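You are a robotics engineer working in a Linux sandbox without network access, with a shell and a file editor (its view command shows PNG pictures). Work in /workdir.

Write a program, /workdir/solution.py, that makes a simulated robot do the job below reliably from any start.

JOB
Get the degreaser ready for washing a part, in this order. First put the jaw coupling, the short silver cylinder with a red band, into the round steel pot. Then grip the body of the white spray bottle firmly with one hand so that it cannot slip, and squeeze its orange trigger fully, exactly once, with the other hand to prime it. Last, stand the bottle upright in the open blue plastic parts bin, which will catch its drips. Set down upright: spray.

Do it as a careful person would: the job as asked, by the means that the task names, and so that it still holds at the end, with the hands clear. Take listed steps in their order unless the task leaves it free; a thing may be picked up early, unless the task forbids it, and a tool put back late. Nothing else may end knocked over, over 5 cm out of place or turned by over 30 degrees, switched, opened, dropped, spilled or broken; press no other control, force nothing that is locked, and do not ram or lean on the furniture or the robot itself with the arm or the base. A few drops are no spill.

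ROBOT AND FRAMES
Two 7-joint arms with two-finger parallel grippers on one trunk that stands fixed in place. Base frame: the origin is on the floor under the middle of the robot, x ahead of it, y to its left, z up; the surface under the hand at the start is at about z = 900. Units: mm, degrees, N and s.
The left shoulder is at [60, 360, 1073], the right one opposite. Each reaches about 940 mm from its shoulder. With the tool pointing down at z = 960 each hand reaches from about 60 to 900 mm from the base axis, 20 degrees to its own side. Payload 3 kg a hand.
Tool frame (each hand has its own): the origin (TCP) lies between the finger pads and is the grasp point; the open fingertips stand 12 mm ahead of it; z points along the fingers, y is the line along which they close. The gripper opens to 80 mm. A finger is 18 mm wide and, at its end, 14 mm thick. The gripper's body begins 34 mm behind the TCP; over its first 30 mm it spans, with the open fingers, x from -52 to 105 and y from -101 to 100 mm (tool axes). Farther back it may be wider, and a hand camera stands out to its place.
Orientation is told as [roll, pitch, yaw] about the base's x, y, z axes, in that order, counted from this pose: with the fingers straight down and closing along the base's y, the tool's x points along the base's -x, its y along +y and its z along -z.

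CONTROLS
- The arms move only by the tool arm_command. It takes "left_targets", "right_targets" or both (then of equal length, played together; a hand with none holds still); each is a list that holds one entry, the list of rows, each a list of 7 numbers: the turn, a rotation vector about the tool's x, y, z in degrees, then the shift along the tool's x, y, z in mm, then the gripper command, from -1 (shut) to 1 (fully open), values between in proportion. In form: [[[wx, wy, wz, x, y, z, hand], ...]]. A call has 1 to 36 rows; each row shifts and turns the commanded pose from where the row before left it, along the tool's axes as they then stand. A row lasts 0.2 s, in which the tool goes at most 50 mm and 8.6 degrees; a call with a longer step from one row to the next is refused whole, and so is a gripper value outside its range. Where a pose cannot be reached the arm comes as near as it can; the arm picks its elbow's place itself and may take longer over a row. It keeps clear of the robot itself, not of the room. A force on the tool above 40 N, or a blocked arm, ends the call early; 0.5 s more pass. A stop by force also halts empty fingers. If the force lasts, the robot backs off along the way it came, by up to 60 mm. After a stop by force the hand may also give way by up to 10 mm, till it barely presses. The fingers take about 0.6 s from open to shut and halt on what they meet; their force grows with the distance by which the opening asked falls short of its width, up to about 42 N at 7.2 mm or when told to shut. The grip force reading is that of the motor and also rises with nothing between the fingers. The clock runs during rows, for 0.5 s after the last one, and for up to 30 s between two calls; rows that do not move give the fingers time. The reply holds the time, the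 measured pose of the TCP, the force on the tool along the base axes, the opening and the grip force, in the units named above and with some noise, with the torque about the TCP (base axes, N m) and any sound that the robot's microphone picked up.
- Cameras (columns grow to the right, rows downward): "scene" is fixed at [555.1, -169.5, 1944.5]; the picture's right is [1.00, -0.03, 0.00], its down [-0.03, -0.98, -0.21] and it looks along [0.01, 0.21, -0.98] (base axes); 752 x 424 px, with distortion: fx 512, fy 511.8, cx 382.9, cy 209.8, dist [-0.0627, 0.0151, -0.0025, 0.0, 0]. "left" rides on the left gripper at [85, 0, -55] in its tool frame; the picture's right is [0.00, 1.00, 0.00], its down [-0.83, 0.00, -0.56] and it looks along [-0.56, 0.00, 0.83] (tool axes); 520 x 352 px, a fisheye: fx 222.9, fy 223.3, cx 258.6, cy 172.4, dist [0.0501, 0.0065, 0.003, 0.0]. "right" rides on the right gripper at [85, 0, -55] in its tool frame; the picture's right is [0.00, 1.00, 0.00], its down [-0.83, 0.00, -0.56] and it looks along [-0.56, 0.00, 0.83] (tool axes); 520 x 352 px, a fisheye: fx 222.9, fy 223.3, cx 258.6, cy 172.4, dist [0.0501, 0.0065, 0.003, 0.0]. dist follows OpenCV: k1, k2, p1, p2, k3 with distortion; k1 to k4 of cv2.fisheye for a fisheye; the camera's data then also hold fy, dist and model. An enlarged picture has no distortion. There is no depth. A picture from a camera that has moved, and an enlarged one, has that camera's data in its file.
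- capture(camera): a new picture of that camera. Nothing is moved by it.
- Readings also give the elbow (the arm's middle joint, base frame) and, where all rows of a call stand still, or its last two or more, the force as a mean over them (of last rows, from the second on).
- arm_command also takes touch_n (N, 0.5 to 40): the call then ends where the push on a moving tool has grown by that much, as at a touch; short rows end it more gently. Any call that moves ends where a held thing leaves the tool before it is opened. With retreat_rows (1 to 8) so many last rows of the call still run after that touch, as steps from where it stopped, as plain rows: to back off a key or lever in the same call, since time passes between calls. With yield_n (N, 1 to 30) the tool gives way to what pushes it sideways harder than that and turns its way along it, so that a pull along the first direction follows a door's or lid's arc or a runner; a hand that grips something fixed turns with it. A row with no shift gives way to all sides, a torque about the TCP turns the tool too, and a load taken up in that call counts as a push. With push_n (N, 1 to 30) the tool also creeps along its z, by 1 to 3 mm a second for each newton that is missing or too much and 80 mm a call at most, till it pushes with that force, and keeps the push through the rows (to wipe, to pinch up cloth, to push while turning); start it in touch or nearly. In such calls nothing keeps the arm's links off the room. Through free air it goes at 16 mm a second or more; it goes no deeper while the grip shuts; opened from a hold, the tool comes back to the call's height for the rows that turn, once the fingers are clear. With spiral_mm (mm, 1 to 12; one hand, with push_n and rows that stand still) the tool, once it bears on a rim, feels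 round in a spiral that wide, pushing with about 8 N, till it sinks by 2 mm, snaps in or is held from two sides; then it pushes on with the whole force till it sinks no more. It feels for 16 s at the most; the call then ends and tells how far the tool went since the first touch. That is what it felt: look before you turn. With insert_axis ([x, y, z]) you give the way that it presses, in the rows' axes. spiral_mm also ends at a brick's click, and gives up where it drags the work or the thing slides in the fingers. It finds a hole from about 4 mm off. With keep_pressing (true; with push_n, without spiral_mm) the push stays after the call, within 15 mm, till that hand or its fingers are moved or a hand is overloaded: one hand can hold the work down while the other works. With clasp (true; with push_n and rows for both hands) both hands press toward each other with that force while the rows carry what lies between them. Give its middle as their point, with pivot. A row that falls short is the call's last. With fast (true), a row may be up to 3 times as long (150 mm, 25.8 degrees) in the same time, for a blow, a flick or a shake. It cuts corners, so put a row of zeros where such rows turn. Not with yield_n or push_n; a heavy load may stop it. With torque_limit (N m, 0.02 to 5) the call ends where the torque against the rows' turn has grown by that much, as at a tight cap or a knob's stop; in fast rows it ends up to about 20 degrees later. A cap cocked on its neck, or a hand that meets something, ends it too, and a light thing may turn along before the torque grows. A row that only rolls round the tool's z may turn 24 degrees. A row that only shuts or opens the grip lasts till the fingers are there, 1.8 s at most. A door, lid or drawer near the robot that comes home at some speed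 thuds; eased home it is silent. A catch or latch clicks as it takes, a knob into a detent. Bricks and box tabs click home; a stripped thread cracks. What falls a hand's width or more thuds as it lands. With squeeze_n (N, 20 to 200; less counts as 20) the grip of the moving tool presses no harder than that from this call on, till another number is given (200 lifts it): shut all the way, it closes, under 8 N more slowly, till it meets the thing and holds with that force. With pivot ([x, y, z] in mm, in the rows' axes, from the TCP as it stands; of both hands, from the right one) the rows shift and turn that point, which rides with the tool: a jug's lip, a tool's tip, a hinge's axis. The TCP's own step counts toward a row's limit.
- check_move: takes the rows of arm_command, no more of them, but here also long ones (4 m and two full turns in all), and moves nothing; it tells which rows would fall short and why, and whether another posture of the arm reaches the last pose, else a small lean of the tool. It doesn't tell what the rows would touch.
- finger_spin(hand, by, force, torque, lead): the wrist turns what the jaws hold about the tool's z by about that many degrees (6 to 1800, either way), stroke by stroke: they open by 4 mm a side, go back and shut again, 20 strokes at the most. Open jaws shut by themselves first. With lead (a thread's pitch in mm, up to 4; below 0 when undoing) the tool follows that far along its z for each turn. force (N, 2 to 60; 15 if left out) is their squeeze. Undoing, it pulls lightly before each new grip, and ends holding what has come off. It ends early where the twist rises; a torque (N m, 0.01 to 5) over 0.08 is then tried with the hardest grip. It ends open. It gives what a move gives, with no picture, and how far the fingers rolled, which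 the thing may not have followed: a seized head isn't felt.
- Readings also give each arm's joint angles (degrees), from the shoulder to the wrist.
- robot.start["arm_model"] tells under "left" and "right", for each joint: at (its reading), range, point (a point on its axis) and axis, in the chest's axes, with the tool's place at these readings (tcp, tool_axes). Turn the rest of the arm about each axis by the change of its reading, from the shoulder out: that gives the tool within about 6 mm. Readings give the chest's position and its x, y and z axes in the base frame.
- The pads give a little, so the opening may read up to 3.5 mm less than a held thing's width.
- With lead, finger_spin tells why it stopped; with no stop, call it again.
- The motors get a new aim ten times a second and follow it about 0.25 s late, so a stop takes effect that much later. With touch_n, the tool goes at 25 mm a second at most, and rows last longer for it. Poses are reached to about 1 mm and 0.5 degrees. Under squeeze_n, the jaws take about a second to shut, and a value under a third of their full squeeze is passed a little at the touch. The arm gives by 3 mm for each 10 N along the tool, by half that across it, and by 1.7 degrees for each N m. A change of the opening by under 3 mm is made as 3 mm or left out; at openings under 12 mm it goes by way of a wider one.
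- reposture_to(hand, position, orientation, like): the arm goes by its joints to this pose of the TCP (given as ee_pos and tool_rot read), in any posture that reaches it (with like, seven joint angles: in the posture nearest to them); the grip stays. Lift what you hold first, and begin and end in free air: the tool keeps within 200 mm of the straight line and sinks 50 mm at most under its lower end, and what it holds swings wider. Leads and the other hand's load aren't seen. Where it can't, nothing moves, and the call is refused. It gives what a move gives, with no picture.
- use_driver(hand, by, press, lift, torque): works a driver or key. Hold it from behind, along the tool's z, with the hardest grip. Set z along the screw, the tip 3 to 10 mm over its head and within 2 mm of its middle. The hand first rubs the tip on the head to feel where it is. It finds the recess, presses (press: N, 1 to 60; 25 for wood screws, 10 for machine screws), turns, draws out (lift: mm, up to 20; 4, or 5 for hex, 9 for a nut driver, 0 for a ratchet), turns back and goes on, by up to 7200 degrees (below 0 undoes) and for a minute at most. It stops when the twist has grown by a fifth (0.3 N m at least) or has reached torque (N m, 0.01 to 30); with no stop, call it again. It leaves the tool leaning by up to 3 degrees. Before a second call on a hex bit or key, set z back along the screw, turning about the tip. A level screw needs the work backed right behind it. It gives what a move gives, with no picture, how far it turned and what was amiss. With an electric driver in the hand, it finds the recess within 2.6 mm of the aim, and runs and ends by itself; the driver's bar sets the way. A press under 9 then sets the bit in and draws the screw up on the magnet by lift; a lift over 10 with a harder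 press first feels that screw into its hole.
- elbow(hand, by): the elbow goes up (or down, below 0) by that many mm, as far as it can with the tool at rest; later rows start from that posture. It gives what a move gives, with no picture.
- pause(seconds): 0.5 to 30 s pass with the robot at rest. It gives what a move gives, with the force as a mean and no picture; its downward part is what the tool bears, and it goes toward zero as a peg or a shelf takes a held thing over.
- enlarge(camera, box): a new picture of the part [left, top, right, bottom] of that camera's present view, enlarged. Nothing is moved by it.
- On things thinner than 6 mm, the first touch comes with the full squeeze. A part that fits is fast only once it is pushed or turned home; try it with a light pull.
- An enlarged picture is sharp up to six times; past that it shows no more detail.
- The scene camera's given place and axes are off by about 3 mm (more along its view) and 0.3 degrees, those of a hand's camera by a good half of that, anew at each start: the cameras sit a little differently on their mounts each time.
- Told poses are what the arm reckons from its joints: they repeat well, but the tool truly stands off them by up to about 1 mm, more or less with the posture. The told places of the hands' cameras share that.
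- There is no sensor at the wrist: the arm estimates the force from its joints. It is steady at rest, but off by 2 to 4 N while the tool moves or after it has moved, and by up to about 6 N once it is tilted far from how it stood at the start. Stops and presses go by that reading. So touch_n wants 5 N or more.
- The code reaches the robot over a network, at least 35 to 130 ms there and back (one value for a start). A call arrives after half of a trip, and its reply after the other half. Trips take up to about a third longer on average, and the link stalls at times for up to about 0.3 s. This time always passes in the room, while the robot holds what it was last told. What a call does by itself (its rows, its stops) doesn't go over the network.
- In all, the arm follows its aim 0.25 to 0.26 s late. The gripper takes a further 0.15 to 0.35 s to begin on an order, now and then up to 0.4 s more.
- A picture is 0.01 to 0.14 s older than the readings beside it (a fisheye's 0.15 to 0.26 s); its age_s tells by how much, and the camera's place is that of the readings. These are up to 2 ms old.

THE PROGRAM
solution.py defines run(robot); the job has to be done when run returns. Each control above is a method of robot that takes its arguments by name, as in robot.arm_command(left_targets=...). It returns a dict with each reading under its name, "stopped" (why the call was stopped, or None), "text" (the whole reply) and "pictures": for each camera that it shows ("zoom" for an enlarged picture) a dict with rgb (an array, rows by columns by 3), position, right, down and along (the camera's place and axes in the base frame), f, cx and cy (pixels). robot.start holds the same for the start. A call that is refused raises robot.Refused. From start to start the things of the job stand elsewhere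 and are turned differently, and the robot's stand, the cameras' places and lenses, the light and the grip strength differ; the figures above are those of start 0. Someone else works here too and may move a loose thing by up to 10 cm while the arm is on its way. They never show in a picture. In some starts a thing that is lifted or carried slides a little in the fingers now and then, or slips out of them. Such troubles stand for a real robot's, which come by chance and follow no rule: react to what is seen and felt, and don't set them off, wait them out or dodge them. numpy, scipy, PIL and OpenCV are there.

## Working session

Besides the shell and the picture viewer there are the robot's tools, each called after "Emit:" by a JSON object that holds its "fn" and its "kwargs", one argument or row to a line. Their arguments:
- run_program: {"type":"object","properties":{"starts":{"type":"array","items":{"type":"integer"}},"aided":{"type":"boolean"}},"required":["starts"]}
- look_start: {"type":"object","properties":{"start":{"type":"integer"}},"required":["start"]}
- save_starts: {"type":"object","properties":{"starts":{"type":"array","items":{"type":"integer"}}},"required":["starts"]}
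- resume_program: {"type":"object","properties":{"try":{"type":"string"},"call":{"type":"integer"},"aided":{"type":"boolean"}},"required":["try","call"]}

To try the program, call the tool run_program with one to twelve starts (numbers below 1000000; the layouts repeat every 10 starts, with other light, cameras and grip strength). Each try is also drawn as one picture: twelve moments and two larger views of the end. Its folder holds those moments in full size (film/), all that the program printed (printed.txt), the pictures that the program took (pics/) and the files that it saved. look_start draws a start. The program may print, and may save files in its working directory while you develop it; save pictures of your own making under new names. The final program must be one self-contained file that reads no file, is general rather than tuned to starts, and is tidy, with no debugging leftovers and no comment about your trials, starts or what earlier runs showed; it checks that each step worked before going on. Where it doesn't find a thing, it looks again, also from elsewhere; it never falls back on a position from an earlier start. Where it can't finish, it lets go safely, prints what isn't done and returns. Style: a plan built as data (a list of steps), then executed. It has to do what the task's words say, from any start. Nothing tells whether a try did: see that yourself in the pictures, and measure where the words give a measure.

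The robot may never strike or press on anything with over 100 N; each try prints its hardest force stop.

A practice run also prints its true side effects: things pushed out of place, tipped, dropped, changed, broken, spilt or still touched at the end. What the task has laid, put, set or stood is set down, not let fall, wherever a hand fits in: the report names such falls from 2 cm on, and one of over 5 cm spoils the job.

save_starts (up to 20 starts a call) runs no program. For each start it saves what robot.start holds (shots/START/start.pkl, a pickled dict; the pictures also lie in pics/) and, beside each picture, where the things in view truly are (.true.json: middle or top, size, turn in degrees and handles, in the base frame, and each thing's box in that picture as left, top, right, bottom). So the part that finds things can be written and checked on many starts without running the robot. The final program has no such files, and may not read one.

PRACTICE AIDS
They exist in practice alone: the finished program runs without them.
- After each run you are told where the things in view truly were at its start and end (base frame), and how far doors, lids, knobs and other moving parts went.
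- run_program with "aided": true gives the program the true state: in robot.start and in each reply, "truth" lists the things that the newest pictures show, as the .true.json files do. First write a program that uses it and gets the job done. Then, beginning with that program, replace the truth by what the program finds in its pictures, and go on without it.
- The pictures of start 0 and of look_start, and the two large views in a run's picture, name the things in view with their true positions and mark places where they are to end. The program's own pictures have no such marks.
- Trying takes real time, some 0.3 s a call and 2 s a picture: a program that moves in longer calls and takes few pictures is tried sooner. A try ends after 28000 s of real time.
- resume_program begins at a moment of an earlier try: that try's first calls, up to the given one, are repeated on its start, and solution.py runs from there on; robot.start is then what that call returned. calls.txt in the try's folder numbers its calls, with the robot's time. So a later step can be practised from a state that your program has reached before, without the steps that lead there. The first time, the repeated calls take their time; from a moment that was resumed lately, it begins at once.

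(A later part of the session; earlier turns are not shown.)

View /workdir/runs/028_start75/film.png

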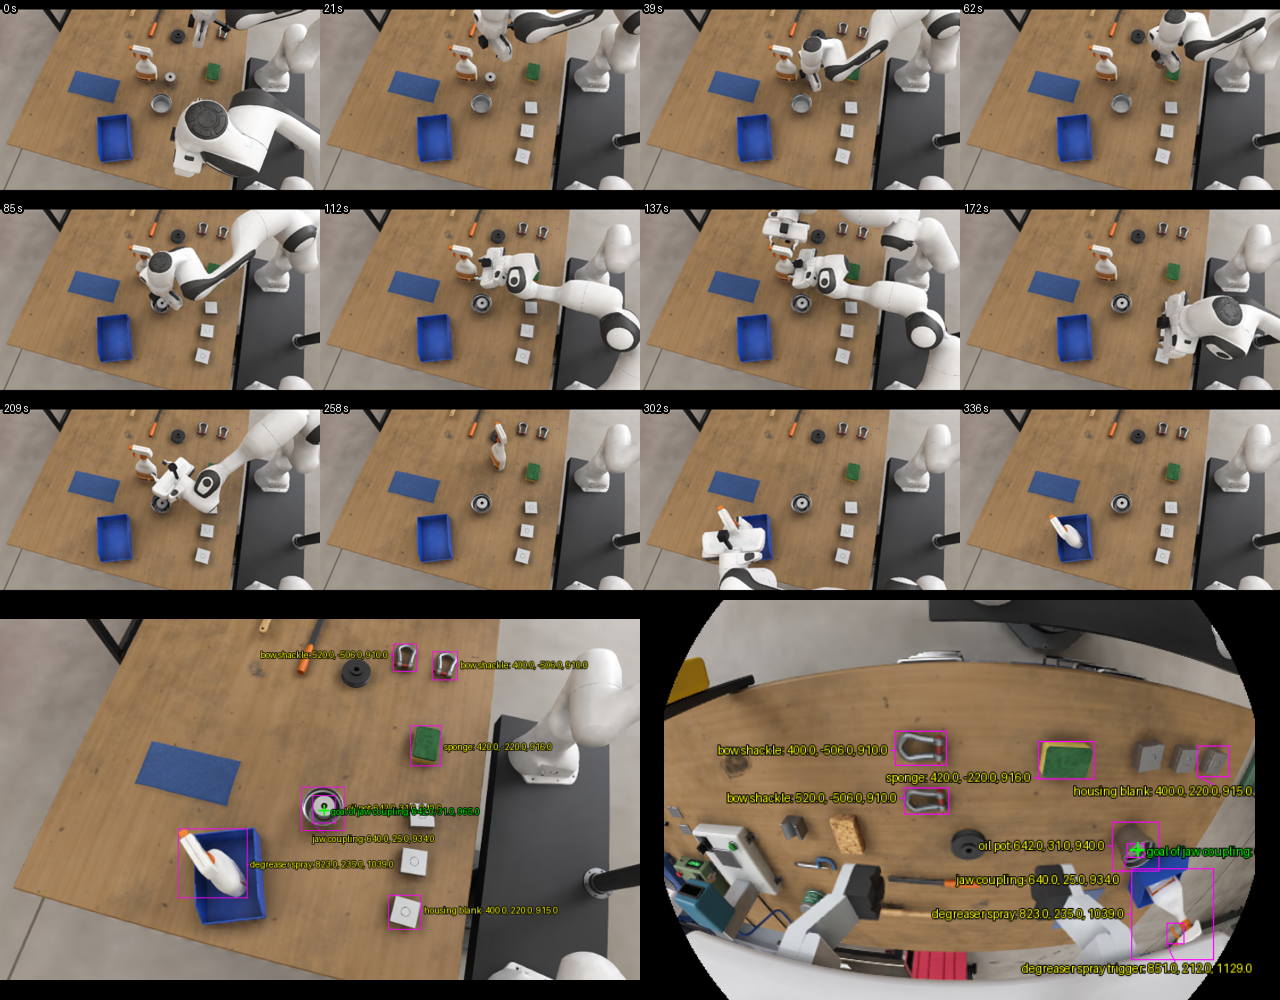

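```bash
cd /workdir && cat build.sh && ./build.sh && wc solution.py && sed -n 1,520p solution.py
```

```text
#!/bin/bash
# build.sh [dev]
cd /workdir; cat src/*.py > solution.py; [ "$1" = dev ] && cat dev/wrap.py >> solution.py; python -m py_compile solution.py; wc -l solution.py
1511 solution.py
 1511  8603 72712 solution.py
"""Get the degreaser ready for washing a part.

The jaw coupling goes into the steel pot; one hand grips the spray bottle's body while the other
squeezes its trigger once; then the bottle is stood in the blue bin.

Units are mm, degrees and N, in the robot's base frame.
A hand pose is (x, y, z, heading, tilt): the fingers point along `heading`, `tilt` below level, and
close along a level line. Past a tilt of 90 they point backward, with the hand's camera on top.
A thing's place is (x, y, z of its foot, yaw); the bottle's yaw is the way its nozzle points.
"""
from collections import Counter, deque, namedtuple
from contextlib import suppress
from itertools import product

import cv2
import numpy as np
from scipy.ndimage import map_coordinates
from scipy.spatial.distance import cdist
from scipy.spatial.transform import Rotation

# --------------------------------------------------------------------------------------------
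# The bench and the things on it
# --------------------------------------------------------------------------------------------

TABLE_Z = 900.0
BENCH_X, BENCH_Y = (300.0, 1060.0), (-720.0, 560.0)  # the part of the bench that is searched

COUPLING_RADIUS, COUPLING_HEIGHT = 26.0, 56.0
POT_RADIUS, POT_HEIGHT = 48.5, 80.0
BIN_HALF_LENGTH, BIN_HALF_WIDTH, BIN_HEIGHT = 100.0, 70.0, 90.0
POT_FLOOR, BIN_FLOOR = 6.0, 4.0  # above the bench


def unit(angle):
    """Level unit vectors at the given angles."""
    a = np.radians(angle)
    return np.stack([np.cos(a), np.sin(a), np.zeros_like(a)], -1)


def wrap(angle, near=0.0):
    """The same angle, within half a turn of `near`."""
    return (angle - near + 180.0) % 360.0 - 180.0 + near


def apart(a, b):
    """Level distance between places."""
    return np.linalg.norm(np.asarray(a)[..., :2] - np.asarray(b)[..., :2], axis=-1)


def placed(points, place):
    """Points given in a thing's own frame, in the base frame."""
    return points @ np.array([unit(place[3]), unit(place[3] + 90.0), [0, 0, 1]]) + place[:3]


def tool_axes(heading, tilt):
    """The tool's x, y and z axes as matrix columns."""
    t = np.radians(tilt)[..., None]
    ahead, up = unit(heading), np.array([0.0, 0.0, 1.0])
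    return np.stack([-ahead * np.sin(t) - up * np.cos(t), unit(heading + 90.0),
                     ahead * np.cos(t) - up * np.sin(t)], -1)


def poses(xyz, heading, tilt):
    """Hand poses from positions and angles that broadcast against each other."""
    xyz = np.asarray(xyz, float)
    return np.stack(np.broadcast_arrays(xyz[..., 0], xyz[..., 1], xyz[..., 2], heading, tilt), -1)


def raised(pose, by):
    """The pose lifted by a height, or by each of several."""
    return pose + np.multiply.outer(by, [0.0, 0.0, 1.0, 0.0, 0.0])


def at_height(pose, z):
    return raised(pose, z - pose[2])


def backed(pose, by):
    """The pose drawn back along its fingers, or straight up where these point steeply down."""
    heading, tilt = pose[..., 3], pose[..., 4]
    fingers = tool_axes(heading, np.where(abs(tilt - 90.0) < 30.0, 90.0, tilt))[..., 2]
    return poses(pose[..., :3] - by * fingers, heading, tilt)


# --------------------------------------------------------------------------------------------
# Seeing
# --------------------------------------------------------------------------------------------

FAINT, SURE = 0.28, 0.5  # scores of a match that is worth following, and of one that is a find
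MOVED_AT_MOST = 130.0  # how far round its last place a thing is looked for first


def ramp(value, zero, one):
    return np.clip((value - zero) / (one - zero), 0.0, 1.0)


def plane_grid(x_range, y_range, z, step):
    """Points of a level plane, as an array of rows (y) by columns (x) by 3."""
    x, y = np.meshgrid(np.arange(*x_range, step), np.arange(*y_range, step))
    return np.stack([x, y, np.full_like(x, z, dtype=float)], -1)


class View:
    """A picture with its camera. Colours are judged against the colour of the bench's wood."""

    def __init__(self, picture, wood=None):
        self.picture = picture
        self.position = np.asarray(picture["position"], float)
        self.axes = np.array([picture["right"], picture["down"], picture["along"]], float)
        self.rgb = picture["rgb"].astype(np.float32) + 4.0
        self.wood = self._wood_colour() if wood is None else wood

    def _wood_colour(self):
        """The mean colour of the bench where it looks like wood, its near parts counting most."""
        grid = plane_grid(BENCH_X, BENCH_Y, TABLE_Z, 10.0)
        rgb = self.colours(grid).reshape(-1, 3)
        red, green, blue = rgb.T
        woody = ((red > 1.05 * green) & (red < 1.5 * green) & (green > 1.12 * blue)
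                 & (green < 1.7 * blue) & (red > 45))
        if woody.sum() < 50:
            return np.array([140.0, 114.0, 85.0])
        distances = np.linalg.norm(grid - self.position, axis=-1).ravel()
        return np.average(rgb, 0, woody / distances ** 3)

    def project(self, points):
        """Pixel columns and rows of points; what lies behind the camera lands outside."""
        pic = self.picture
        x, y, z = np.moveaxis((points - self.position) @ self.axes.T, -1, 0)
        k = pic.get("dist")
        if pic.get("model") == "fisheye":
            r = np.hypot(x, y) + 1e-9
            t = np.arctan2(r, z)
            bent = t * np.polyval([k[3], k[2], k[1], k[0], 1.0], t * t) / r
            u, v, seen = x * bent, y * bent, t < 1.1
        else:
            u, v = x / np.maximum(z, 1.0), y / np.maximum(z, 1.0)
            r2 = u * u + v * v
            seen = (z > 1.0) & (r2 < 4.0)
            if k is not None:
                gain = np.polyval([k[4], k[1], k[0], 1.0], r2)
                u, v = (u * gain + 2 * k[2] * u * v + k[3] * (r2 + 2 * u * u),
                        v * gain + 2 * k[3] * u * v + k[2] * (r2 + 2 * v * v))
        pixels = np.stack([pic["cx"] + pic["f"] * u, pic["cy"] + pic.get("fy", pic["f"]) * v], -1)
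        return np.where(seen[..., None], pixels, -100.0)

    def shows(self, points):
        """Which of the points fall inside the picture."""
        pixels = self.project(points)
        return ((pixels >= 0) & (pixels < self.rgb.shape[1::-1])).all(-1)

    def blank_out(self, points):
        """Treat the part of the picture that the points enclose as unseen."""
        pixels = self.project(points[self.shows(points)]).astype(np.int32)
        if len(pixels):
            cv2.fillConvexPoly(self.rgb, cv2.convexHull(pixels), 0)

    def colours(self, grid):
        """The picture's colour at each point of a grid; zero where it isn't in the picture."""
        pixels = self.project(grid).astype(np.float32)
        return cv2.remap(self.rgb, pixels, None, cv2.INTER_LINEAR, borderValue=0)

    def tones(self, grid):
        """How much each point of a grid looks like each colour (0 to 1), and its log brightness."""
        rgb = self.colours(grid)
        seen = (rgb.min(-1) > 3.0).astype(np.float32)
        red, green, blue = np.moveaxis(np.log(np.maximum(rgb, 1.0) / self.wood), -1, 0)
        warmth = red - blue
        redness = red - green - 0.7 * (green - blue)
        plain = seen * ramp(abs(redness), 0.3, 0.15)
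        grey = plain * ramp(warmth, -0.14, -0.36) * ramp(warmth, -1.1, -0.85)
        tones = {
            "seen": seen,
            "light": green * seen,
            "wood": seen * ramp(abs(warmth), 0.28, 0.16) * ramp(abs(redness), 0.14, 0.08)
                    * ramp(green, -1.3, -1.0),
            "grey": grey,
            "white": grey * ramp(green, -0.6, -0.2),
            "orange": seen * ramp(warmth, 0.15, 0.5) * ramp(redness, 0.9, 0.6)
                      * ramp(redness, -0.35, -0.2),
            "red": seen * ramp(redness, 0.35, 0.7) * ramp(warmth, -0.1, 0.2),
            "blue": seen * ramp(green - blue, -0.76, -0.92) * ramp(warmth, -1.0, -1.3),
        }
        tones["label"] = np.minimum(tones["grey"] + tones["orange"] + tones["red"], 1.0)
        return {name: tone.astype(np.float32) for name, tone in tones.items()}


def ring_mean(image, step, inner, outer):
    """The mean of a level map over a ring round each of its cells."""
    reach = int(outer / step) + 1
    r = np.hypot(*np.mgrid[-reach:reach + 1, -reach:reach + 1]) * step
    kernel = ramp(r, outer + step / 2, outer - step / 2)
    if inner > 0:
        kernel *= ramp(r, inner - step / 2, inner + step / 2)
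    return cv2.filter2D(image, -1, kernel / kernel.sum(), borderType=cv2.BORDER_CONSTANT)


def peaks(score, grid, count, spacing):
    """The best few points of a score map, each with its score."""
    score, found = score.copy(), []
    for _ in range(count):
        best = np.unravel_index(np.argmax(score), score.shape)
        found.append((float(score[best]), grid[best]))
        score[apart(grid, grid[best]) < spacing] = -1.0
    return found


def search_grid(near, radius, z, step):
    """A level grid round a place, or over the whole bench."""
    if near is None:
        return plane_grid(BENCH_X, BENCH_Y, z, step)
    return plane_grid((near[0] - radius, near[0] + radius), (near[1] - radius, near[1] + radius),
                      z, step)


class RoundThing:
    """A thing that is found by the rings that its round top shows."""

    def __init__(self, radius, height, likeness):
        self.radius, self.height, self.likeness = radius, height, likeness
        self.outline = np.array([[*(radius * unit(a))[:2], z]
                                 for a in range(0, 360, 30) for z in (0, height)])

    def find(self, view, near=None, radius=0.0, step=2.0):
        """The best match in the view as (score, place)."""
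        foot = TABLE_Z if near is None else near[2]
        grid = search_grid(near, radius + 1.4 * self.radius, foot + self.height, step)
        tones = view.tones(grid)
        score = self.likeness(lambda tone, *ring: ring_mean(tones[tone], step, *ring)
                              / np.maximum(ring_mean(tones["seen"], step, *ring), 0.6))
        if near is not None:
            score[apart(grid, near) > radius] = 0.0
        best, point = peaks(score, grid, 1, step)[0]
        return best, np.array([point[0], point[1], foot, 0.0])

    def confirm(self, view, place):
        """The best match near a place, as (score, place)."""
        return self.find(view, place, 22.0, 1.5)

    def measure(self, view, place):
        """The best match close to a place, finely, as (score, place)."""
        return self.find(view, place, 14.0, 0.5)


def coupling_likeness(ring):
    """A bright disc with a dark bore."""
    disc = (ring("white", 10, 23) + ring("grey", 10, 23)) / 2
    bore = np.tanh(ring("light", 8.5, 12) - ring("light", 3, 7.5))
    edge = np.maximum(ring("light", 21, 24.5) - ring("light", 25.5, 29), 0.0)
    return disc * np.maximum(bore, 0.0) ** 0.5 * (0.5 + 0.5 * np.tanh(3 * edge))


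def pot_likeness(ring):
    """A grey disc with a thin bright rim."""
    edge = np.maximum(ring("grey", 43, 48) - ring("grey", 49.5, 55), 0.0)
    rim = ring("light", 46.2, 48.2) - (ring("light", 42.5, 45.2) + ring("light", 49.2, 52)) / 2
    return ring("grey", 0, 43) ** 2 * edge ** 0.5 * (0.3 + 0.7 * np.tanh(5 * np.maximum(rim, 0.0)))


def climb(merit, place, steps, halvings):
    """Move a place uphill in ever smaller steps; a step of 0 holds that number."""
    moves = [move for move in np.diag(np.array(steps, float)) if move.any()]
    moves += [a + sign * b for i, a in enumerate(moves) for b in moves[:i] for sign in (1, -1)]
    place, best = np.array(place, float), merit(place)
    for level in range(halvings):
        for _ in range(8):
            before = best
            for move in moves:
                for trial in (place + move / 2 ** level, place - move / 2 ** level):
                    value = merit(trial)
                    if value > best:
                        place, best = trial, value
            if best == before:
                break
    place[3] = wrap(place[3])
    return place


class SolidThing:
    """A thing that is found by laying the outlines of its convex parts over the picture."""

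    def __init__(self, parts, hint, judged_by):
        self.parts = [(tone, np.array(points, float)) for tone, points in parts]
        self.outline = np.vstack([points for _, points in self.parts])
        self.splits = np.cumsum([len(points) for _, points in self.parts])[:-1]
        self.tones = sorted({tone for tone, _ in parts})
        self.hint, self.judged_by = hint, judged_by

    def find(self, view, near=None, radius=0.0):
        """The best match in the view, turned any way, as (score, place)."""
        foot = TABLE_Z if near is None else near[2]
        grid = search_grid(near, radius + 70.0, foot, 4.0)
        hint = self.hint(lambda tone, z, inner, outer:
                         ring_mean(view.tones(grid + [0, 0, z])[tone], 4.0, inner, outer))
        if near is not None:
            hint[apart(grid, near) > radius] = 0.0
        matches = [(0.0, np.array([0.0, 0.0, foot, 0.0]))]
        for score, point in peaks(hint, grid, 3, 70.0):
            if score > 0.05:
                overlay = Overlay(self, view, np.append(point, 0.0), 100)
                turned = sorted((np.append(point, yaw) for yaw in range(-180, 180, 15)),
                                key=overlay.gain, reverse=True)
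                climbed = [climb(overlay.gain, start, (12, 12, 0, 10), 2) for start in turned[:5]]
                matches.append(self.confirm(view, max(climbed, key=overlay.gain), turns=(0, 180)))
        return max(matches, key=lambda match: match[0])

    def confirm(self, view, place, turns=(0,)):
        """The best match of the colours near a place, as (score, place)."""
        overlay = Overlay(self, view, place, 300)
        climbed = [climb(overlay.gain, place + [0, 0, 0, turn], (6, 6, 0, 6), 4) for turn in turns]
        place = max(climbed, key=overlay.gain)
        return overlay.agreement(place), place

    def measure(self, view, place):
        """The best match of the edges near a place, as (score, place).

        From very near the edges are soft, so colours that agree well add to the score.
        """
        overlay = Overlay(self, view, place, 400)
        for blur in (3.0, 1.2):
            overlay.find_edges(blur)
            place = climb(overlay.edge_fit, place, (blur, blur, 0, blur), 3)
        return overlay.edge_fit(place) + 0.15 * ramp(overlay.agreement(place), 0.5, 0.75), place


class Overlay:
    """A distortion-free cut of a view round a thing, on which the thing's model is drawn."""

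    WEIGHTS = {"orange": 3.0, "white": 1.0, "label": 0.5, "blue": 1.0}

    def __init__(self, thing, view, place, size):
        self.thing, self.eye, self.size = thing, view.position, size
        outline = placed(thing.outline, place)
        shown = view.shows(outline)
        rays = (outline[shown] if shown.sum() > 3 else outline) - self.eye
        rays /= np.linalg.norm(rays, axis=1, keepdims=True)
        along = rays.max(0) + rays.min(0)
        along /= np.linalg.norm(along)
        right = view.axes[0] - along * (view.axes[0] @ along)
        right /= np.linalg.norm(right)
        self.axes = np.array([right, np.cross(along, right), along])
        local = rays @ self.axes.T
        self.f = size / 2 / min(1.3 * abs(local[:, :2] / local[:, 2:]).max(), 1.5)
        span = (-size / 2, size / 2)
        cut = self.eye + plane_grid(span, span, self.f, 1.0) @ self.axes
        self.rgb, tones = view.colours(cut), view.tones(cut)
        self.seen = tones["seen"]
        self.maps = {tone: cv2.GaussianBlur(tones[tone], (0, 0), 1.1) for tone in thing.tones}
        against = tones["wood"] + 0.4 * (1 - tones["wood"]) if "blue" in thing.tones else 1.0
        self.gains = {tone: self.WEIGHTS[tone] * (share - against * (1 - share)) * self.seen
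                      for tone, share in self.maps.items()}
        self.slopes = None

    def masks(self, place):
        """Where each of the thing's colours shows if it stands at the place."""
        thing = self.thing
        local = (placed(thing.outline, place) - self.eye) @ self.axes.T
        pixels = 16 * (self.f * local[:, :2] / np.maximum(local[:, 2:], 1.0) + self.size / 2)
        pixels = np.split(pixels.round().astype(np.int32), thing.splits)
        eye = (self.eye - place[:3]) @ np.array([unit(place[3]), unit(place[3] + 90), [0, 0, 1]]).T
        depth = [np.linalg.norm(eye - np.clip(eye, p.min(0), p.max(0))) for _, p in thing.parts]
        drawn = np.zeros((self.size, self.size), np.uint8)
        for i in np.argsort(depth)[::-1]:
            number = 1 + thing.tones.index(thing.parts[i][0])
            cv2.fillConvexPoly(drawn, cv2.convexHull(pixels[i]), number, shift=4)
        return {tone: (drawn == 1 + i).view(np.uint8) for i, tone in enumerate(thing.tones)}

    def gain(self, place):
        return sum(cv2.mean(self.gains[tone], mask)[0] * cv2.countNonZero(mask)
                   for tone, mask in self.masks(place).items())

    def agreement(self, place):
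        """The share of the telling parts that shows their colour; 0 if most are out of view."""
        masks = self.masks(place)
        shares = []
        for tone in self.thing.judged_by:
            seen = cv2.mean(self.seen, masks[tone])[0]
            shares.append(cv2.mean(self.maps[tone], masks[tone])[0] / seen if seen > 0.5 else 0.0)
        return min(shares)

    def find_edges(self, blur):
        smooth = cv2.GaussianBlur(np.log(self.rgb + 15.0), (0, 0), blur)
        inside = cv2.erode(self.seen, np.ones((int(5 * blur),) * 2), borderValue=0)
        self.slopes = np.stack(np.gradient(smooth, axis=(1, 0)), -1) * blur, inside

    def edge_fit(self, place):
        """How much of the model's outline runs along edges of the picture (0 to 1)."""
        masks = self.masks(place)
        shapes = [sum(masks.values())] + ([masks["orange"]] if "orange" in masks else [])
        lines = [line[:, 0] for shape in shapes
                 for line in cv2.findContours(shape, cv2.RETR_LIST, cv2.CHAIN_APPROX_NONE)[0]]
        if not lines:
            return 0.0
        columns, rows = np.vstack(lines).T
        normals = np.vstack([np.roll(line, 3, 0) - np.roll(line, -3, 0) for line in lines])
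        normals = normals[:, ::-1] * [1, -1] / (np.linalg.norm(normals, axis=1)[:, None] + 1e-6)
        slopes, inside = (image[rows, columns] for image in self.slopes)
        across = np.linalg.norm(np.einsum("pcd,pd->pc", slopes, normals), axis=1)
        along = np.linalg.norm(np.einsum("pcd,pd->pc", slopes, normals[:, ::-1] * [1, -1]), axis=1)
        strength = np.maximum(across - along, 0.0)
        return float((inside * strength / (strength + 0.12)).sum() / (inside.sum() + 50.0))


def lofted(*sections):
    """Points on level sections (z, half length, half width, squareness)."""
    c, s = unit(np.arange(0.0, 360.0, 15.0))[:, :2].T
    return np.vstack([np.column_stack([a * np.sign(c) * abs(c) ** (2 / n),
                                       b * np.sign(s) * abs(s) ** (2 / n), np.full(len(c), z)])
                      for z, a, b, n in sections])


def slab(half_width, *profile):
    """Points of a side profile (u, z) drawn out to both sides."""
    return [(u, v, z) for u, z in profile for v in (-half_width, half_width)]


BOTTLE_PARTS = [
    ("label", lofted((0, 48, 26, 2.8), (6, 52, 29, 2.8), (95, 52, 29, 2.8))),
    ("white", lofted((95, 52, 29, 2.8), (108, 50, 27.5, 2.7), (120, 45, 24.5, 2.6),
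                     (132, 39, 21.3, 2.5))),
    ("white", lofted((132, 39, 21.3, 2.5), (160, 25, 19.5, 2.2), (181, 14.5, 14.3, 2))),
    ("white", lofted((181, 14, 14, 2), (209, 14, 14, 2))),
    ("orange", lofted((209, 16.5, 16.5, 2), (227, 16.5, 16.5, 2))),
    ("orange", lofted((227, 11, 11, 2), (239, 11, 11, 2))),
    ("white", slab(11.5, (-35, 239), (10, 239), (41, 246), (43.5, 249), (43.5, 268), (41, 270),
                   (-19, 267), (-27, 264), (-33, 256))),
    ("white", slab(11.5, (-35, 246), (-39.5, 231), (-33, 225.5), (-17, 238))),
    ("orange", slab(8, (44, 251.5), (57.5, 251.5), (57.5, 267), (44, 267))),
    ("orange", slab(6.5, (31, 244), (40, 246), (47, 221), (39, 221))),
    ("orange", slab(6.5, (39, 221), (47, 221), (44.5, 201), (38.5, 201))),
]
BIN_PARTS = [("blue", slab(BIN_HALF_WIDTH, (-BIN_HALF_LENGTH, 0), (-BIN_HALF_LENGTH, BIN_HEIGHT),
                           (60, BIN_HEIGHT), (BIN_HALF_LENGTH, 42), (BIN_HALF_LENGTH, 0)))]


def bottle_hint(ring):
    """White at the head and the shoulder, with orange near the collar."""
    return (ring("white", 262, 0, 10) * ring("white", 130, 0, 18)
            * ramp(ring("orange", 235, 0, 60), 0.0, 0.04) * (1.1 - ring("white", 262, 35, 60)))


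def bin_hint(ring):
    return ring("blue", 45, 0, 100)


THINGS = {
    "coupling": RoundThing(COUPLING_RADIUS, COUPLING_HEIGHT, coupling_likeness),
    "pot": RoundThing(POT_RADIUS, POT_HEIGHT, pot_likeness),
    "bottle": SolidThing(BOTTLE_PARTS, bottle_hint, ("orange", "white")),
    "bin": SolidThing(BIN_PARTS, bin_hint, ("blue",)),
}


def identify(name, views, near=None):
    """The matches (view, score, place) of a thing on which the views agree best; or None."""
    thing, best, most = THINGS[name], None, SURE
    for finder in views:
        score, guess = thing.find(finder, near, MOVED_AT_MOST)
        if score > FAINT:
            matches = [(view, *thing.confirm(view, guess)) for view in views]
            matches = [(view, score, place) for view, score, place in matches
                       if score > FAINT and apart(place, guess) < 30.0]
            support = sum(score for _, score, _ in matches)
            if support > most:
                best, most = matches, support
    return best


def mean_place(matches):
    """The mean of the places that agree with the surest, the sure and near views counting most."""
    views, scores, places = map(np.array, zip(*matches))
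    surest = places[np.argmax(scores)]
    offsets = places - surest
    offsets[:, 3] = wrap(offsets[:, 3])
    distances = np.linalg.norm([view.position - surest[:3] for view in views], axis=1)
    return surest + np.average(offsets, 0, (scores / distances) ** 2 * (abs(offsets[:, 3]) < 15.0))


# --------------------------------------------------------------------------------------------
# Foreseeing what a move of an arm does
# --------------------------------------------------------------------------------------------

MIN_GAP = 10.0  # least room that a planned move leaves round the arm
MIN_SLACK = 3.0  # least angle that it leaves before a joint's end
OVERHEAD = 150.0  # a plain way to a pose comes down on it from this high
CLUTTER_HEIGHT = 45.0  # allowed for whatever else lies on the bench

# Upright blocks with round corners: (u of the middle, half length, half width, rounding, foot, top)
BLOCKS = {
    "coupling": [(0, 0, 0, COUPLING_RADIUS, 0, COUPLING_HEIGHT)],
    "pot": [(0, 0, 0, POT_RADIUS, 0, POT_HEIGHT)],
    "bin": [(0, BIN_HALF_LENGTH, BIN_HALF_WIDTH, 0, 0, BIN_HEIGHT)],
    "bottle": [(0, 27, 3, 26, 0, 125), (0, 20, 0, 22, 125, 165), (0, 3, 0, 19, 165, 226),
               (9, 49, 12, 0, 226, 270), (39, 9, 7, 0, 200, 226)],
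}

# Balls (x, y, z, radius) that cover the hand and the last link, in the tool's axes
HAND_BALLS = np.array(
    [(0, y, z, 24) for y in (-82, -50, -17, 17, 50, 82) for z in (-55, -93)]
    + [(0, side * 47, 2, 12) for side in (-1, 1)] + [(0, side * 58, -20, 13) for side in (-1, 1)]
    + [(0, side * 68, -130, 30) for side in (-1, 1)]
    + [(-40, 0, -64, 25), (91, 0, -67, 22), (50, 0, -84, 20)]
    + [(0, 0, -135, 46), (0, 0, -175, 48), (0, 0, -215, 52), (0, 0, -255, 48)], float)
# Balls that cover a thing that is carried, in its own frame
LOAD_BALLS = {
    "coupling": np.array([(0, 0, 26, 34)], float),
    "bottle": np.array([(u, 0, z, 33) for u in (-24, 24) for z in (27, 85)]
                       + [(0, 0, 145, 35), (-15, 0, 248, 30), (32, 0, 245, 32)], float),
}


def thing_gap(name, place, points):
    """Distance from points to a thing."""
    offset = points - place[..., :3]
    u = abs((offset * unit(place[..., 3])).sum(-1)[..., None] - [b[0] for b in BLOCKS[name]])
    v = abs((offset * unit(place[..., 3] + 90.0)).sum(-1))[..., None]
    _, length, width, rounding, foot, top = np.array(BLOCKS[name], float).T
    level = np.hypot(np.maximum(u - length, 0), np.maximum(v - width, 0)) - rounding
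    upright = np.maximum(foot - offset[..., 2:], offset[..., 2:] - top)
    return np.hypot(np.maximum(level, 0), np.maximum(upright, 0)).min(-1)
```

```bash
cd /workdir && sed -n 520,1000p solution.py
```

```text
def on_tool(balls, tcp, tool):
    """Balls that ride with the tool, in the base frame, for each of its positions and axes."""
    centres = balls[:, :3] @ tool.transpose(0, 2, 1) + tcp[:, None]
    return np.dstack([centres, np.broadcast_to(balls[:, 3], centres.shape[:2])])


class Bench:
    """What a move has to keep clear of: the bench, the things, the clutter and the other arm."""

    CELL = 5.0

    def __init__(self, things, room, arm_balls=None):
        self.things, self.room, self.arm_balls = things, room, arm_balls

    @classmethod
    def mapped(cls, things, views):
        """Clutter is assumed wherever no view shows bare wood and no known thing stands."""
        grid = plane_grid(BENCH_X, BENCH_Y, TABLE_Z, cls.CELL)
        bare = np.max([view.tones(grid)["wood"] for view in views], 0) > 0.5
        for name, place in things.items():
            bare |= thing_gap(name, place, grid) < 22.0
        clutter = cv2.morphologyEx((~bare).astype(np.uint8), cv2.MORPH_OPEN, np.ones((2, 2)))
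        return cls(things, cls.CELL * cv2.distanceTransform(1 - clutter, cv2.DIST_L2, 5))

    def without(self, *names):
        return Bench({n: p for n, p in self.things.items() if n not in names},
                     self.room, self.arm_balls)

    def with_thing(self, name, place):
        return Bench({**self.things, name: place}, self.room, self.arm_balls)

    def with_arm(self, balls):
        return Bench(self.things, self.room, balls)

    def beside(self, hand):
        """The bench with that hand's arm as it stands."""
        return self.with_arm(hand.arm.balls(hand.joints)[0])

    def cases(self, chosen):
        """The bench for some of many cases, which differ in a thing's place or in the other arm."""
        things = {name: place[chosen] if place.ndim == 3 else place
                  for name, place in self.things.items()}
        arm_balls = self.arm_balls[chosen] if np.ndim(self.arm_balls) == 3 else self.arm_balls
        return Bench(things, self.room, arm_balls)

    def clutter_room(self, points):
        """Level distance to the nearest clutter; none is left outside the map."""
        rows, columns = points[..., 1] - BENCH_Y[0], points[..., 0] - BENCH_X[0]
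        return map_coordinates(self.room, [rows / self.CELL, columns / self.CELL], order=1)

    def floor_room(self, points):
        """Level distance from points on the bench to the nearest thing of any kind."""
        return np.min([self.clutter_room(points)]
                      + [thing_gap(name, place, points) for name, place in self.things.items()], 0)

    def gap(self, balls, table=True):
        """The least room round each set of balls (sets by balls by 4)."""
        points, height = balls[..., :3], balls[..., 2] - TABLE_Z
        gap = np.hypot(self.clutter_room(points), np.maximum(height - CLUTTER_HEIGHT, 0))
        if table:
            gap = np.minimum(gap, height)
        for name, place in self.things.items():
            gap = np.minimum(gap, thing_gap(name, place, points))
        if self.arm_balls is not None:
            other, radii = self.arm_balls[..., :3].swapaxes(-1, -2), self.arm_balls[..., None, :, 3]
            squared = ((points ** 2).sum(-1)[..., None] + (other ** 2).sum(-2)[..., None, :]
                       - 2 * points @ other)
            gap = np.minimum(gap, (np.sqrt(abs(squared)) - radii).min(-1))
        return (gap - balls[..., 3]).min(-1)


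class Arm:
    """An arm's kinematics, for many moves at once. The arm takes the least joint motion."""

    def __init__(self, model, chest_position, chest_axes, side):
        chest, self.side = np.array(chest_axes, float), side
        self.rest = np.radians(model["at"])
        self.limits = np.radians(model["range"]).T
        self.points = np.array(model["point"]) @ chest + chest_position
        self.axes = np.array(model["axis"]) @ chest
        self.axes /= np.linalg.norm(self.axes, axis=1, keepdims=True)
        self.crosses = [np.cross(np.eye(3), axis) for axis in self.axes]
        self.tcp = np.array(model["tcp"]) @ chest + chest_position
        self.tool = Rotation.from_matrix((np.array(model["tool_axes"]) @ chest).T).as_matrix()
        self.shoulder = self.points[1]

    def forward(self, joints):
        """The TCP, the tool's axes, and each joint's point and axis."""
        turn, shift = np.tile(np.eye(3), (len(joints), 1, 1)), np.zeros((len(joints), 3))
        points, axes = [], []
        for i, cross in enumerate(self.crosses):
            points.append(turn @ self.points[i] + shift)
            axes.append(turn @ self.axes[i])
            angle = (joints[:, i] - self.rest[i])[:, None, None]
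            turn = turn @ (np.eye(3) + np.sin(angle) * cross + (1 - np.cos(angle)) * cross @ cross)
            shift = points[-1] - turn @ self.points[i]
        return turn @ self.tcp + shift, turn @ self.tool, np.stack(points, 1), np.stack(axes, 1)

    def _cover(self, tcp, tool, points, axes):
        upper, elbow, wrist = points[:, 2], points[:, 3], points[:, 4]
        back = axes[:, 4] * np.sign(((elbow - wrist) * axes[:, 4]).sum(-1))[:, None]
        bulge = -self.side * axes[:, 5]  # the two forearms curve out to opposite sides
        flange = tcp - 207.0 * tool[..., 2]
        links = [(upper, 75), (elbow + 55 * axes[:, 3], 65), (elbow - 55 * axes[:, 3], 65),
                 (wrist + 330 * back, 65), (wrist + 260 * back, 60),
                 (wrist + 195 * back + 45 * bulge, 55), (wrist + 130 * back + 75 * bulge, 42),
                 (wrist + 65 * back + 80 * bulge, 45), (wrist + 75 * bulge, 58), (wrist, 60),
                 ((wrist + flange) / 2, 55)]
        links = np.stack([np.column_stack([c, np.full(len(c), r)]) for c, r in links], 1)
        return np.concatenate([links, on_tool(HAND_BALLS, tcp, tool)], 1)

    def balls(self, joints):
        """Balls that cover the arm in each of the postures."""
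        return self._cover(*self.forward(np.atleast_2d(joints)))

    def _gap(self, state, bench, load):
        gap = bench.gap(self._cover(*state))
        if load is not None:
            gap = np.minimum(gap, bench.gap(on_tool(load, *state[:2]), table=False))
        return gap

    def _strain(self, joints):
        """A cost for postures near a joint's end or near full stretch, and the least slack."""
        slack = np.degrees(np.minimum(joints - self.limits[0], self.limits[1] - joints))
        slack[:, 3] = np.minimum(slack[:, 3], np.degrees(joints[:, 3]) - 32.0)
        return 2 * (ramp(slack, 30.0, MIN_SLACK) ** 2).sum(1), slack.min(1)

    def trace(self, joints, start, moves, margin=0.0):
        """Follow straight moves, each (poses, bench, load), for many cases at once.

        Gives the joints at the end and a cost, which is infinite where the moves can't be made.
        An arm that starts too near to something may move, as long as it gets no nearer.
        """
        start, *goals = np.broadcast_arrays(np.atleast_2d(start), *[move[0] for move in moves])
        joints = np.array(np.broadcast_to(joints, (len(start), 7)))
        cost = np.zeros(len(start))
        for goal, (_, bench, load) in zip(goals, moves):
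            alive = np.isfinite(cost)
            if alive.any():
                joints[alive], more = self._follow(joints[alive], start[alive], goal[alive],
                                                   bench.cases(alive), load, margin)
                cost[alive] += more
            start = goal
        return joints, cost

    def _follow(self, joints, start, goal, bench, load, margin):
        span = np.maximum(np.linalg.norm((goal - start)[:, :3], axis=1),
                          4.0 * abs(goal - start)[:, 3:].max(1))
        steps = int(np.clip(span.max() / 25.0, 2, 22))
        cost, state = span / 300.0, self.forward(joints)
        least_gap = np.minimum(MIN_GAP + margin, self._gap(state, bench, load) - 1.5)
        least_slack = np.minimum(MIN_SLACK + margin, self._strain(joints)[1] - 0.5)
        for share in np.append(np.arange(1, steps + 1) / steps, 1.0):
            aim = start + share * (goal - start)
            tcp, tool, points, axes = state
            twist = np.cross(tool, tool_axes(aim[:, 3], aim[:, 4]), axis=1).sum(2) / 2
            error = np.hstack([(aim[:, :3] - tcp) / 1000.0, twist])
            jacobian = np.dstack([np.cross(axes, tcp[:, None] - points) / 1000.0, axes])
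            square = jacobian.transpose(0, 2, 1) @ jacobian + 1e-5 * np.eye(6)
            change = (jacobian @ np.linalg.solve(square, error[..., None]))[..., 0]
            joints = joints + change.clip(-0.5, 0.5)
            state = self.forward(joints)
            gap, (strain, slack) = self._gap(state, bench, load), self._strain(joints)
            cost += 0.15 * abs(change).sum(1) + (strain + 4 * ramp(gap, 60.0, MIN_GAP) ** 2) / steps
            lurches = abs(change).max(1) > 0.1 + 0.012 * span / steps
            cost[lurches | (gap < least_gap) | (slack < least_slack)] = np.inf
        cost[np.linalg.norm(state[0] - goal[:, :3], axis=1) > 3.0] = np.inf
        return joints, cost

    def route(self, joints, start, goal, bench, load=None, then=(), margin=0.0):
        """Waypoints of a clear way to a pose, after which the moves `then` work too; or None.

        With a load, the way keeps the goal's tilt and height.
        """
        random = np.random.default_rng(0)
        for count in (100, 600):
            shares = np.stack([random.uniform(0, 0.5, count), random.uniform(0.5, 1, count)])
            detours = random.uniform([-240, -240, 0, -30, -40], [120, 240, 260, 30, 40],
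                                     (2, count, 5)) * random.uniform(0, 1, (count, 1))
            ways = start + shares[..., None] * (goal - start) + detours
            ways[:, 0] = [start + (goal - start) / 3, goal - (goal - start) / 3]
            ways[:, 1], ways[:, 2] = raised(goal, OVERHEAD), raised(start, OVERHEAD)
            ways[:, 3:9] = [[start], [goal]]
            ways[:, 3:9, 2] = np.maximum(ways[:, 3:9, 2], TABLE_Z + np.linspace(200, 460, 6))
            ways[..., 4] = ways[..., 4].clip(min(start[4], goal[4]), max(start[4], goal[4]))
            if load is not None:
                ways[..., 2], ways[..., 4] = goal[2], goal[4]
            moves = [(pose, bench, load) for pose in (*ways, goal)] + list(then)
            _, cost = self.trace(joints, start, moves, margin)
            best = int(np.argmin(cost))
            if np.isfinite(cost[best]):
                return [goal] if best == 0 else [*ways[:, best], goal]
        return None


# --------------------------------------------------------------------------------------------
# Driving a hand
# --------------------------------------------------------------------------------------------

FAST, LOADED, SLOW, CREEP = 44.0, 26.0, 14.0, 4.0  # longest step of a row
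WIDE_OPEN = 80.0
ROWS_PER_CALL = 36

PARKING = np.array([300.0, 430.0, 1290.0, 0.0, 90.0])  # of the left hand; mirrored for the right
PARKED_POSTURES = [[0.0, -52.3, -8.0, 129.0, -6.5, 103.0, -6.4],  # elbow up
                   [40.0, -62.0, -23.9, 127.2, -22.5, 111.0, 19.8],  # elbow out
                   [-40.0, -53.3, 11.5, 128.8, 9.5, 103.7, -30.8]]  # elbow in


class Setback(Exception):
    """A step went otherwise than planned. The job goes on from a new look at the bench."""

    blame = 1  # how much it counts against the grips that were tried


class DeadEnd(Setback):
    """A setback that would come again with the same grip."""

    blame = 3


class Hand:
    """One arm with its gripper."""

    def __init__(self, robot, name):
        start = robot.start
        self.robot, self.name, self.reading = robot, name, start
        self.side = 1.0 if name == "left" else -1.0
        self.arm = Arm(start["arm_model"][name], start["chest position"], start["chest axes"],
                       self.side)
        self.parking = self.on_own_side(PARKING)
        self.other = None
        self.grip_order = 1.0
        self.rough_heading = 0.0  # tells which way round the wrist is wound
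        self.blame = Counter()  # for each grip, since the last action that worked

    def on_own_side(self, left_pose):
        return left_pose * np.array([1.0, self.side, 1.0, self.side, 1.0])

    def _read(self, what):
        return np.array(self.reading[f"{self.name}_{what}"], float)

    @property
    def joints(self):
        return np.radians(self._read("joint angles"))

    @property
    def width(self):
        return float(self._read("grip_width"))

    @property
    def squeeze(self):
        return float(self._read("grasp_force"))

    @property
    def axes(self):
        turn = Rotation.from_euler("xyz", self._read("tool_rot"), degrees=True).as_matrix()
        return turn * [-1.0, 1.0, -1.0]

    @property
    def pose(self):
        _, y, z = self.axes.T
        heading = wrap(np.degrees(np.arctan2(-y[0], y[1])), self.rough_heading)
        tilt = wrap(np.degrees(np.arctan2(-z[2], z @ unit(heading))), 90.0)
        return poses(self._read("ee_pos"), heading, tilt)

    def _send(self, rows, **options):
        """Play rows; gives the reason if they were stopped."""
        rows = [[*map(float, row), self.grip_order] for row in rows]
        for first in range(0, len(rows), ROWS_PER_CALL):
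            targets = {f"{self.name}_targets": [rows[first:first + ROWS_PER_CALL]]}
            self.reading = self.robot.arm_command(**targets, **options)
            if self.reading["stopped"]:
                return self.reading["stopped"]
        return None

    def _rows(self, goal, step):
        """Rows along the straight way to a pose, eased in and out."""
        start, axes = self.pose, self.axes
        self.rough_heading = (start[3] + goal[3]) / 2
        span = max(np.linalg.norm((goal - start)[:3]), 6.0 * np.linalg.norm((goal - start)[3:]))
        count = int(np.pi / 2 * span / step) + 1
        rows, at = [], start
        for share in np.sin(np.pi / 2 * np.arange(1, count + 1) / count) ** 2:
            pose = start + share * (goal - start)
            turned = tool_axes(pose[3], pose[4])
            rows.append([*Rotation.from_matrix(axes.T @ turned).as_rotvec(degrees=True),
                         *(pose - at)[:3] @ axes])
            at, axes = pose, turned
        return rows

    def move(self, goal, step=FAST):
        """Go straight to a pose through free air."""
        if np.linalg.norm(goal - self.pose) < 0.8:
            return
        stopped = self._send(self._rows(goal, step))
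        if stopped:
            raise Setback(f"the {self.name} hand was {stopped}")
        if np.linalg.norm(goal - self.pose) > 12.0:
            raise Setback(f"the {self.name} hand fell short of a pose")

    def feel(self, goal, force):
        """Go gently toward a pose till something is touched. Gives the distance that is left.

        The force is only estimated, so a touch counts when it comes twice at the same place.
        """
        left = np.inf
        for _ in range(5):
            stopped = self._send(self._rows(goal, CREEP), touch_n=force)
            before, left = left, float(np.linalg.norm((goal - self.pose)[:3]))
            if not stopped or before - left < 2.0:
                break
        return left

    def take_posture(self, joints):
        """Bring the parked arm into a posture; its own drifts from move to move."""
        if abs(np.degrees(self.joints) - joints).max() > 1.5:
            with suppress(self.robot.Refused):
                self.reading = self.robot.reposture_to(
                    hand=self.name, position=self.parking[:3].tolist(), orientation=[0, 0, 0],
                    like=joints)

    def open_to(self, width):
        self.grip_order = float(np.clip(2.0 * width / WIDE_OPEN - 1.0, -1.0, 1.0))
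        for _ in range(3):
            if abs(self.width - width) < 1.0:
                break
            self._send(np.zeros((3, 6)))

    def shut(self):
        """Shut the fingers with full force. Gives the width of what they hold."""
        self.grip_order = -1.0
        if self._send(np.zeros((6, 6))):
            self._send(np.zeros((4, 6)))
        return self.width

    def holds(self):
        return self.grip_order == -1.0 and self.width > 6.0

    def settle(self):
        self.reading = self.robot.pause(seconds=0.5)


# --------------------------------------------------------------------------------------------
# Choosing hands, grips and places
# --------------------------------------------------------------------------------------------

# A part that is gripped: the openings with which the fingers go round it and let go of it, and the
# openings that they read when they hold it
Part = namedtuple("Part", "name entry loose widths")
HUB = Part("coupling", WIDE_OPEN, 42.0, (33.0, 58.0))
NECK = Part("bottle's neck", 64.0, 64.0, (8.0, 26.0))
BODY = Part("bottle's body", WIDE_OPEN, WIDE_OPEN, (46.0, 62.0))
TRIGGER = Part("fully drawn trigger", WIDE_OPEN, WIDE_OPEN, (42.0, 53.5))

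# A point in the thing's frame, the hand's heading against the thing's yaw, its tilt, how far the
# pads' middle goes beyond the point, how much lower the fingers go in and out, and a cost for a
# grip that is less sure
Grip = namedtuple("Grip", "part u z turn tilt beyond dip cost", defaults=[0.0, 0.0, 0.0])
# The bottle is carried with level fingers that close round its neck, under the collar, so that it
# can neither swing nor slide out. From the sides they have to pass under the trigger.
CARRYING_GRIPS = {
    "coupling": [Grip(HUB, 0, 51, 0, 90), Grip(HUB, 0, 52, 0, 75, cost=5.0)],
    "bottle": [Grip(NECK, 0, 197, 180 + turn, 180, beyond=20, cost=cost)
               for turn, cost in ((-27, 0.0), (27, 0.0), (0, 2.0))]
              + [Grip(NECK, 0, 189, 180 + side * turn, 180, beyond=20, dip=6, cost=cost)
                 for side in (-1, 1) for turn, cost in ((60, 2.0), (88, 2.0), (104, 12.0))],
}
BODY_GRIP = Grip(BODY, -27, 98, 0, 30)
TRIGGER_GRIPS = [Grip(TRIGGER, 15.5, 205.5, side * 90, 15) for side in (-1, 1)]

# The actions. A hand comes to its standoff straight from its parking pose, or from overhead.
Grasp = namedtuple("Grasp", "hand grip overhead")
Carry = namedtuple("Carry", "thing grasp source target container")
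Prime = namedtuple("Prime", "hold squeeze")

CONTAINER = {"coupling": "pot", "bottle": "bin"}
LIFTS = {"coupling": (105.0, 300.0), "bottle": (32.0, 70.0, 116.0)}
STANDOFF = 110.0  # from where a hand goes straight in
PAD_MIDDLE = 3.0  # ahead of the TCP
MIDDLE_HEADING = 45.0  # of those that a wrist can turn to
ASKEW = 7.0  # by how much a bottle that is set down may be turned from what was meant
CARRY_COST = 12.0
# More room and slack than the least: asked of the next action, of later ones, and of one under way
MARGIN_NOW, MARGIN_LATER, MARGIN_AT_A_PINCH = 3.0, 7.0, -2.5


def grip_pose(place, grip, heading=None):
    """The hand's pose for a grip on a thing at the place; a given heading replaces the grip's."""
    if heading is None:
        heading = wrap(place[..., 3] + grip.turn, MIDDLE_HEADING)
    fingers = tool_axes(heading, np.full_like(heading, grip.tilt))[..., 2]
    pads = place[..., :3] + grip.u * unit(place[..., 3]) + [0.0, 0.0, grip.z]
    return poses(pads + (grip.beyond - PAD_MIDDLE) * fingers, heading, grip.tilt)


def held_place(pose, grip):
    """The place of a thing that a hand at this pose holds."""
    place = np.array([0.0, 0.0, 0.0, wrap(pose[3] - grip.turn)])
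    place[:3] = (pose - grip_pose(place, grip))[:3]
    return place


def load_balls(name, grip):
    """Balls that cover a gripped thing, in the tool's axes."""
    pose, balls = grip_pose(np.zeros(4), grip), LOAD_BALLS[name]
    return np.column_stack([(balls[:, :3] - pose[:3]) @ tool_axes(pose[3], pose[4]), balls[:, 3]])


def turned_about(points, yaws):
    """Places at each of the points with each of the yaws."""
    return np.array([(*point[:3], yaw) for point in points for yaw in yaws], float).reshape(-1, 4)


def places_inside(name, container):
    """The ways in which a thing may stand in its container."""
    if name == "coupling":
        return turned_about([container[:3] + [0, 0, POT_FLOOR]], range(-120, 121, 15))
    yaws = [container[3] + end + skew for end in (0, 180) for skew in range(-24, 25, 12)]
    return turned_about([container[:3] + [0, 0, BIN_FLOOR]], yaws)


def moves_in(target, overhead, outer, inner):
    """The moves to a pose, with what they must keep clear of before and after the standoff."""
    before = backed(target, STANDOFF)
    return [(raised(before, overhead), outer, None), (before, outer, None), (target, inner, None)]


def way_over(carry, joints, start, bench, margin=0.0):
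    """Waypoints that take a held thing over its target, no higher than need be; or None.

    Where the arm can't lift it that high on the spot, it climbs on the way.
    """
    (hand, grip, _), bench = carry.grasp, bench.without(carry.thing)
    load, down = load_balls(carry.thing, grip), grip_pose(carry.target, grip)
    inside = bench.without("pot") if carry.container == "pot" else bench
    lifts = LIFTS[carry.thing]
    for lift, at_once in [(lift, np.inf) for lift in lifts] + [(lifts[-1], lifts[0])]:
        over = raised(down, lift)
        up = raised(start, min(over[2] - start[2], at_once))
        lifted, cost = hand.arm.trace(joints, start, [(up, bench, None)], margin)
        hanging = on_tool(load, over[None, :3], tool_axes(over[None, 3], over[None, 4]))
        if np.isfinite(cost[0]) and bench.gap(hanging, table=False)[0] > MIN_GAP + margin:
            then = [(down, inside, None), (backed(down, STANDOFF), inside, None)]
            way = hand.arm.route(lifted, up, over, bench, load, then, margin)
            if way is not None:
                return [up, *way]
    return None


def workable(carry, bench):
    """Whether a whole carry can be made by its parked hand."""
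    hand, grip, overhead = carry.grasp
    target, bench = grip_pose(carry.source, grip), bench.beside(hand.other)
    moves = moves_in(target, overhead, bench, bench.without(carry.thing))
    joints, cost = hand.arm.trace(hand.joints, hand.pose, moves)
    return np.isfinite(cost[0]) and way_over(carry, joints, target, bench, MARGIN_NOW) is not None


def reach(hand, grip, name, places, bench, margin, inner=None, lift=0.0):
    """The ways in which a parked hand gets to grip a thing at the places, and can lift it.

    Gives for each way the number of the place, the overhead, the joints at the end and a cost.
    """
    targets = grip_pose(places, grip)
    offset = targets[:, :3] - hand.arm.shoulder
    outward = np.degrees(np.arctan2(offset[:, 1], offset[:, 0])) + 180.0 * (grip.tilt > 90)
    likely = np.flatnonzero((abs(wrap(targets[:, 3] - outward)) < 110.0)
                            & (np.linalg.norm(offset, axis=1) < 1000.0))
    overheads = [OVERHEAD] if margin >= MARGIN_LATER else [OVERHEAD, 0.0]
    number, overhead = np.tile(likely, len(overheads)), np.repeat(overheads, len(likely))
    outer = bench.with_thing(name, places[:, None]).cases(number)
    inner = (inner or bench).cases(number)
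    moves = moves_in(targets[number], overhead, outer, inner)
    moves.append((raised(targets[number], lift), inner, None))
    joints, cost = hand.arm.trace(hand.joints, hand.pose, moves, margin)
    cost += np.where(overhead > 0, 0.0, 1.0) + (grip.cost + hand.blame[grip] ** 3) / 2
    found = np.isfinite(cost)
    return number[found], overhead[found], joints[found], cost[found]
```

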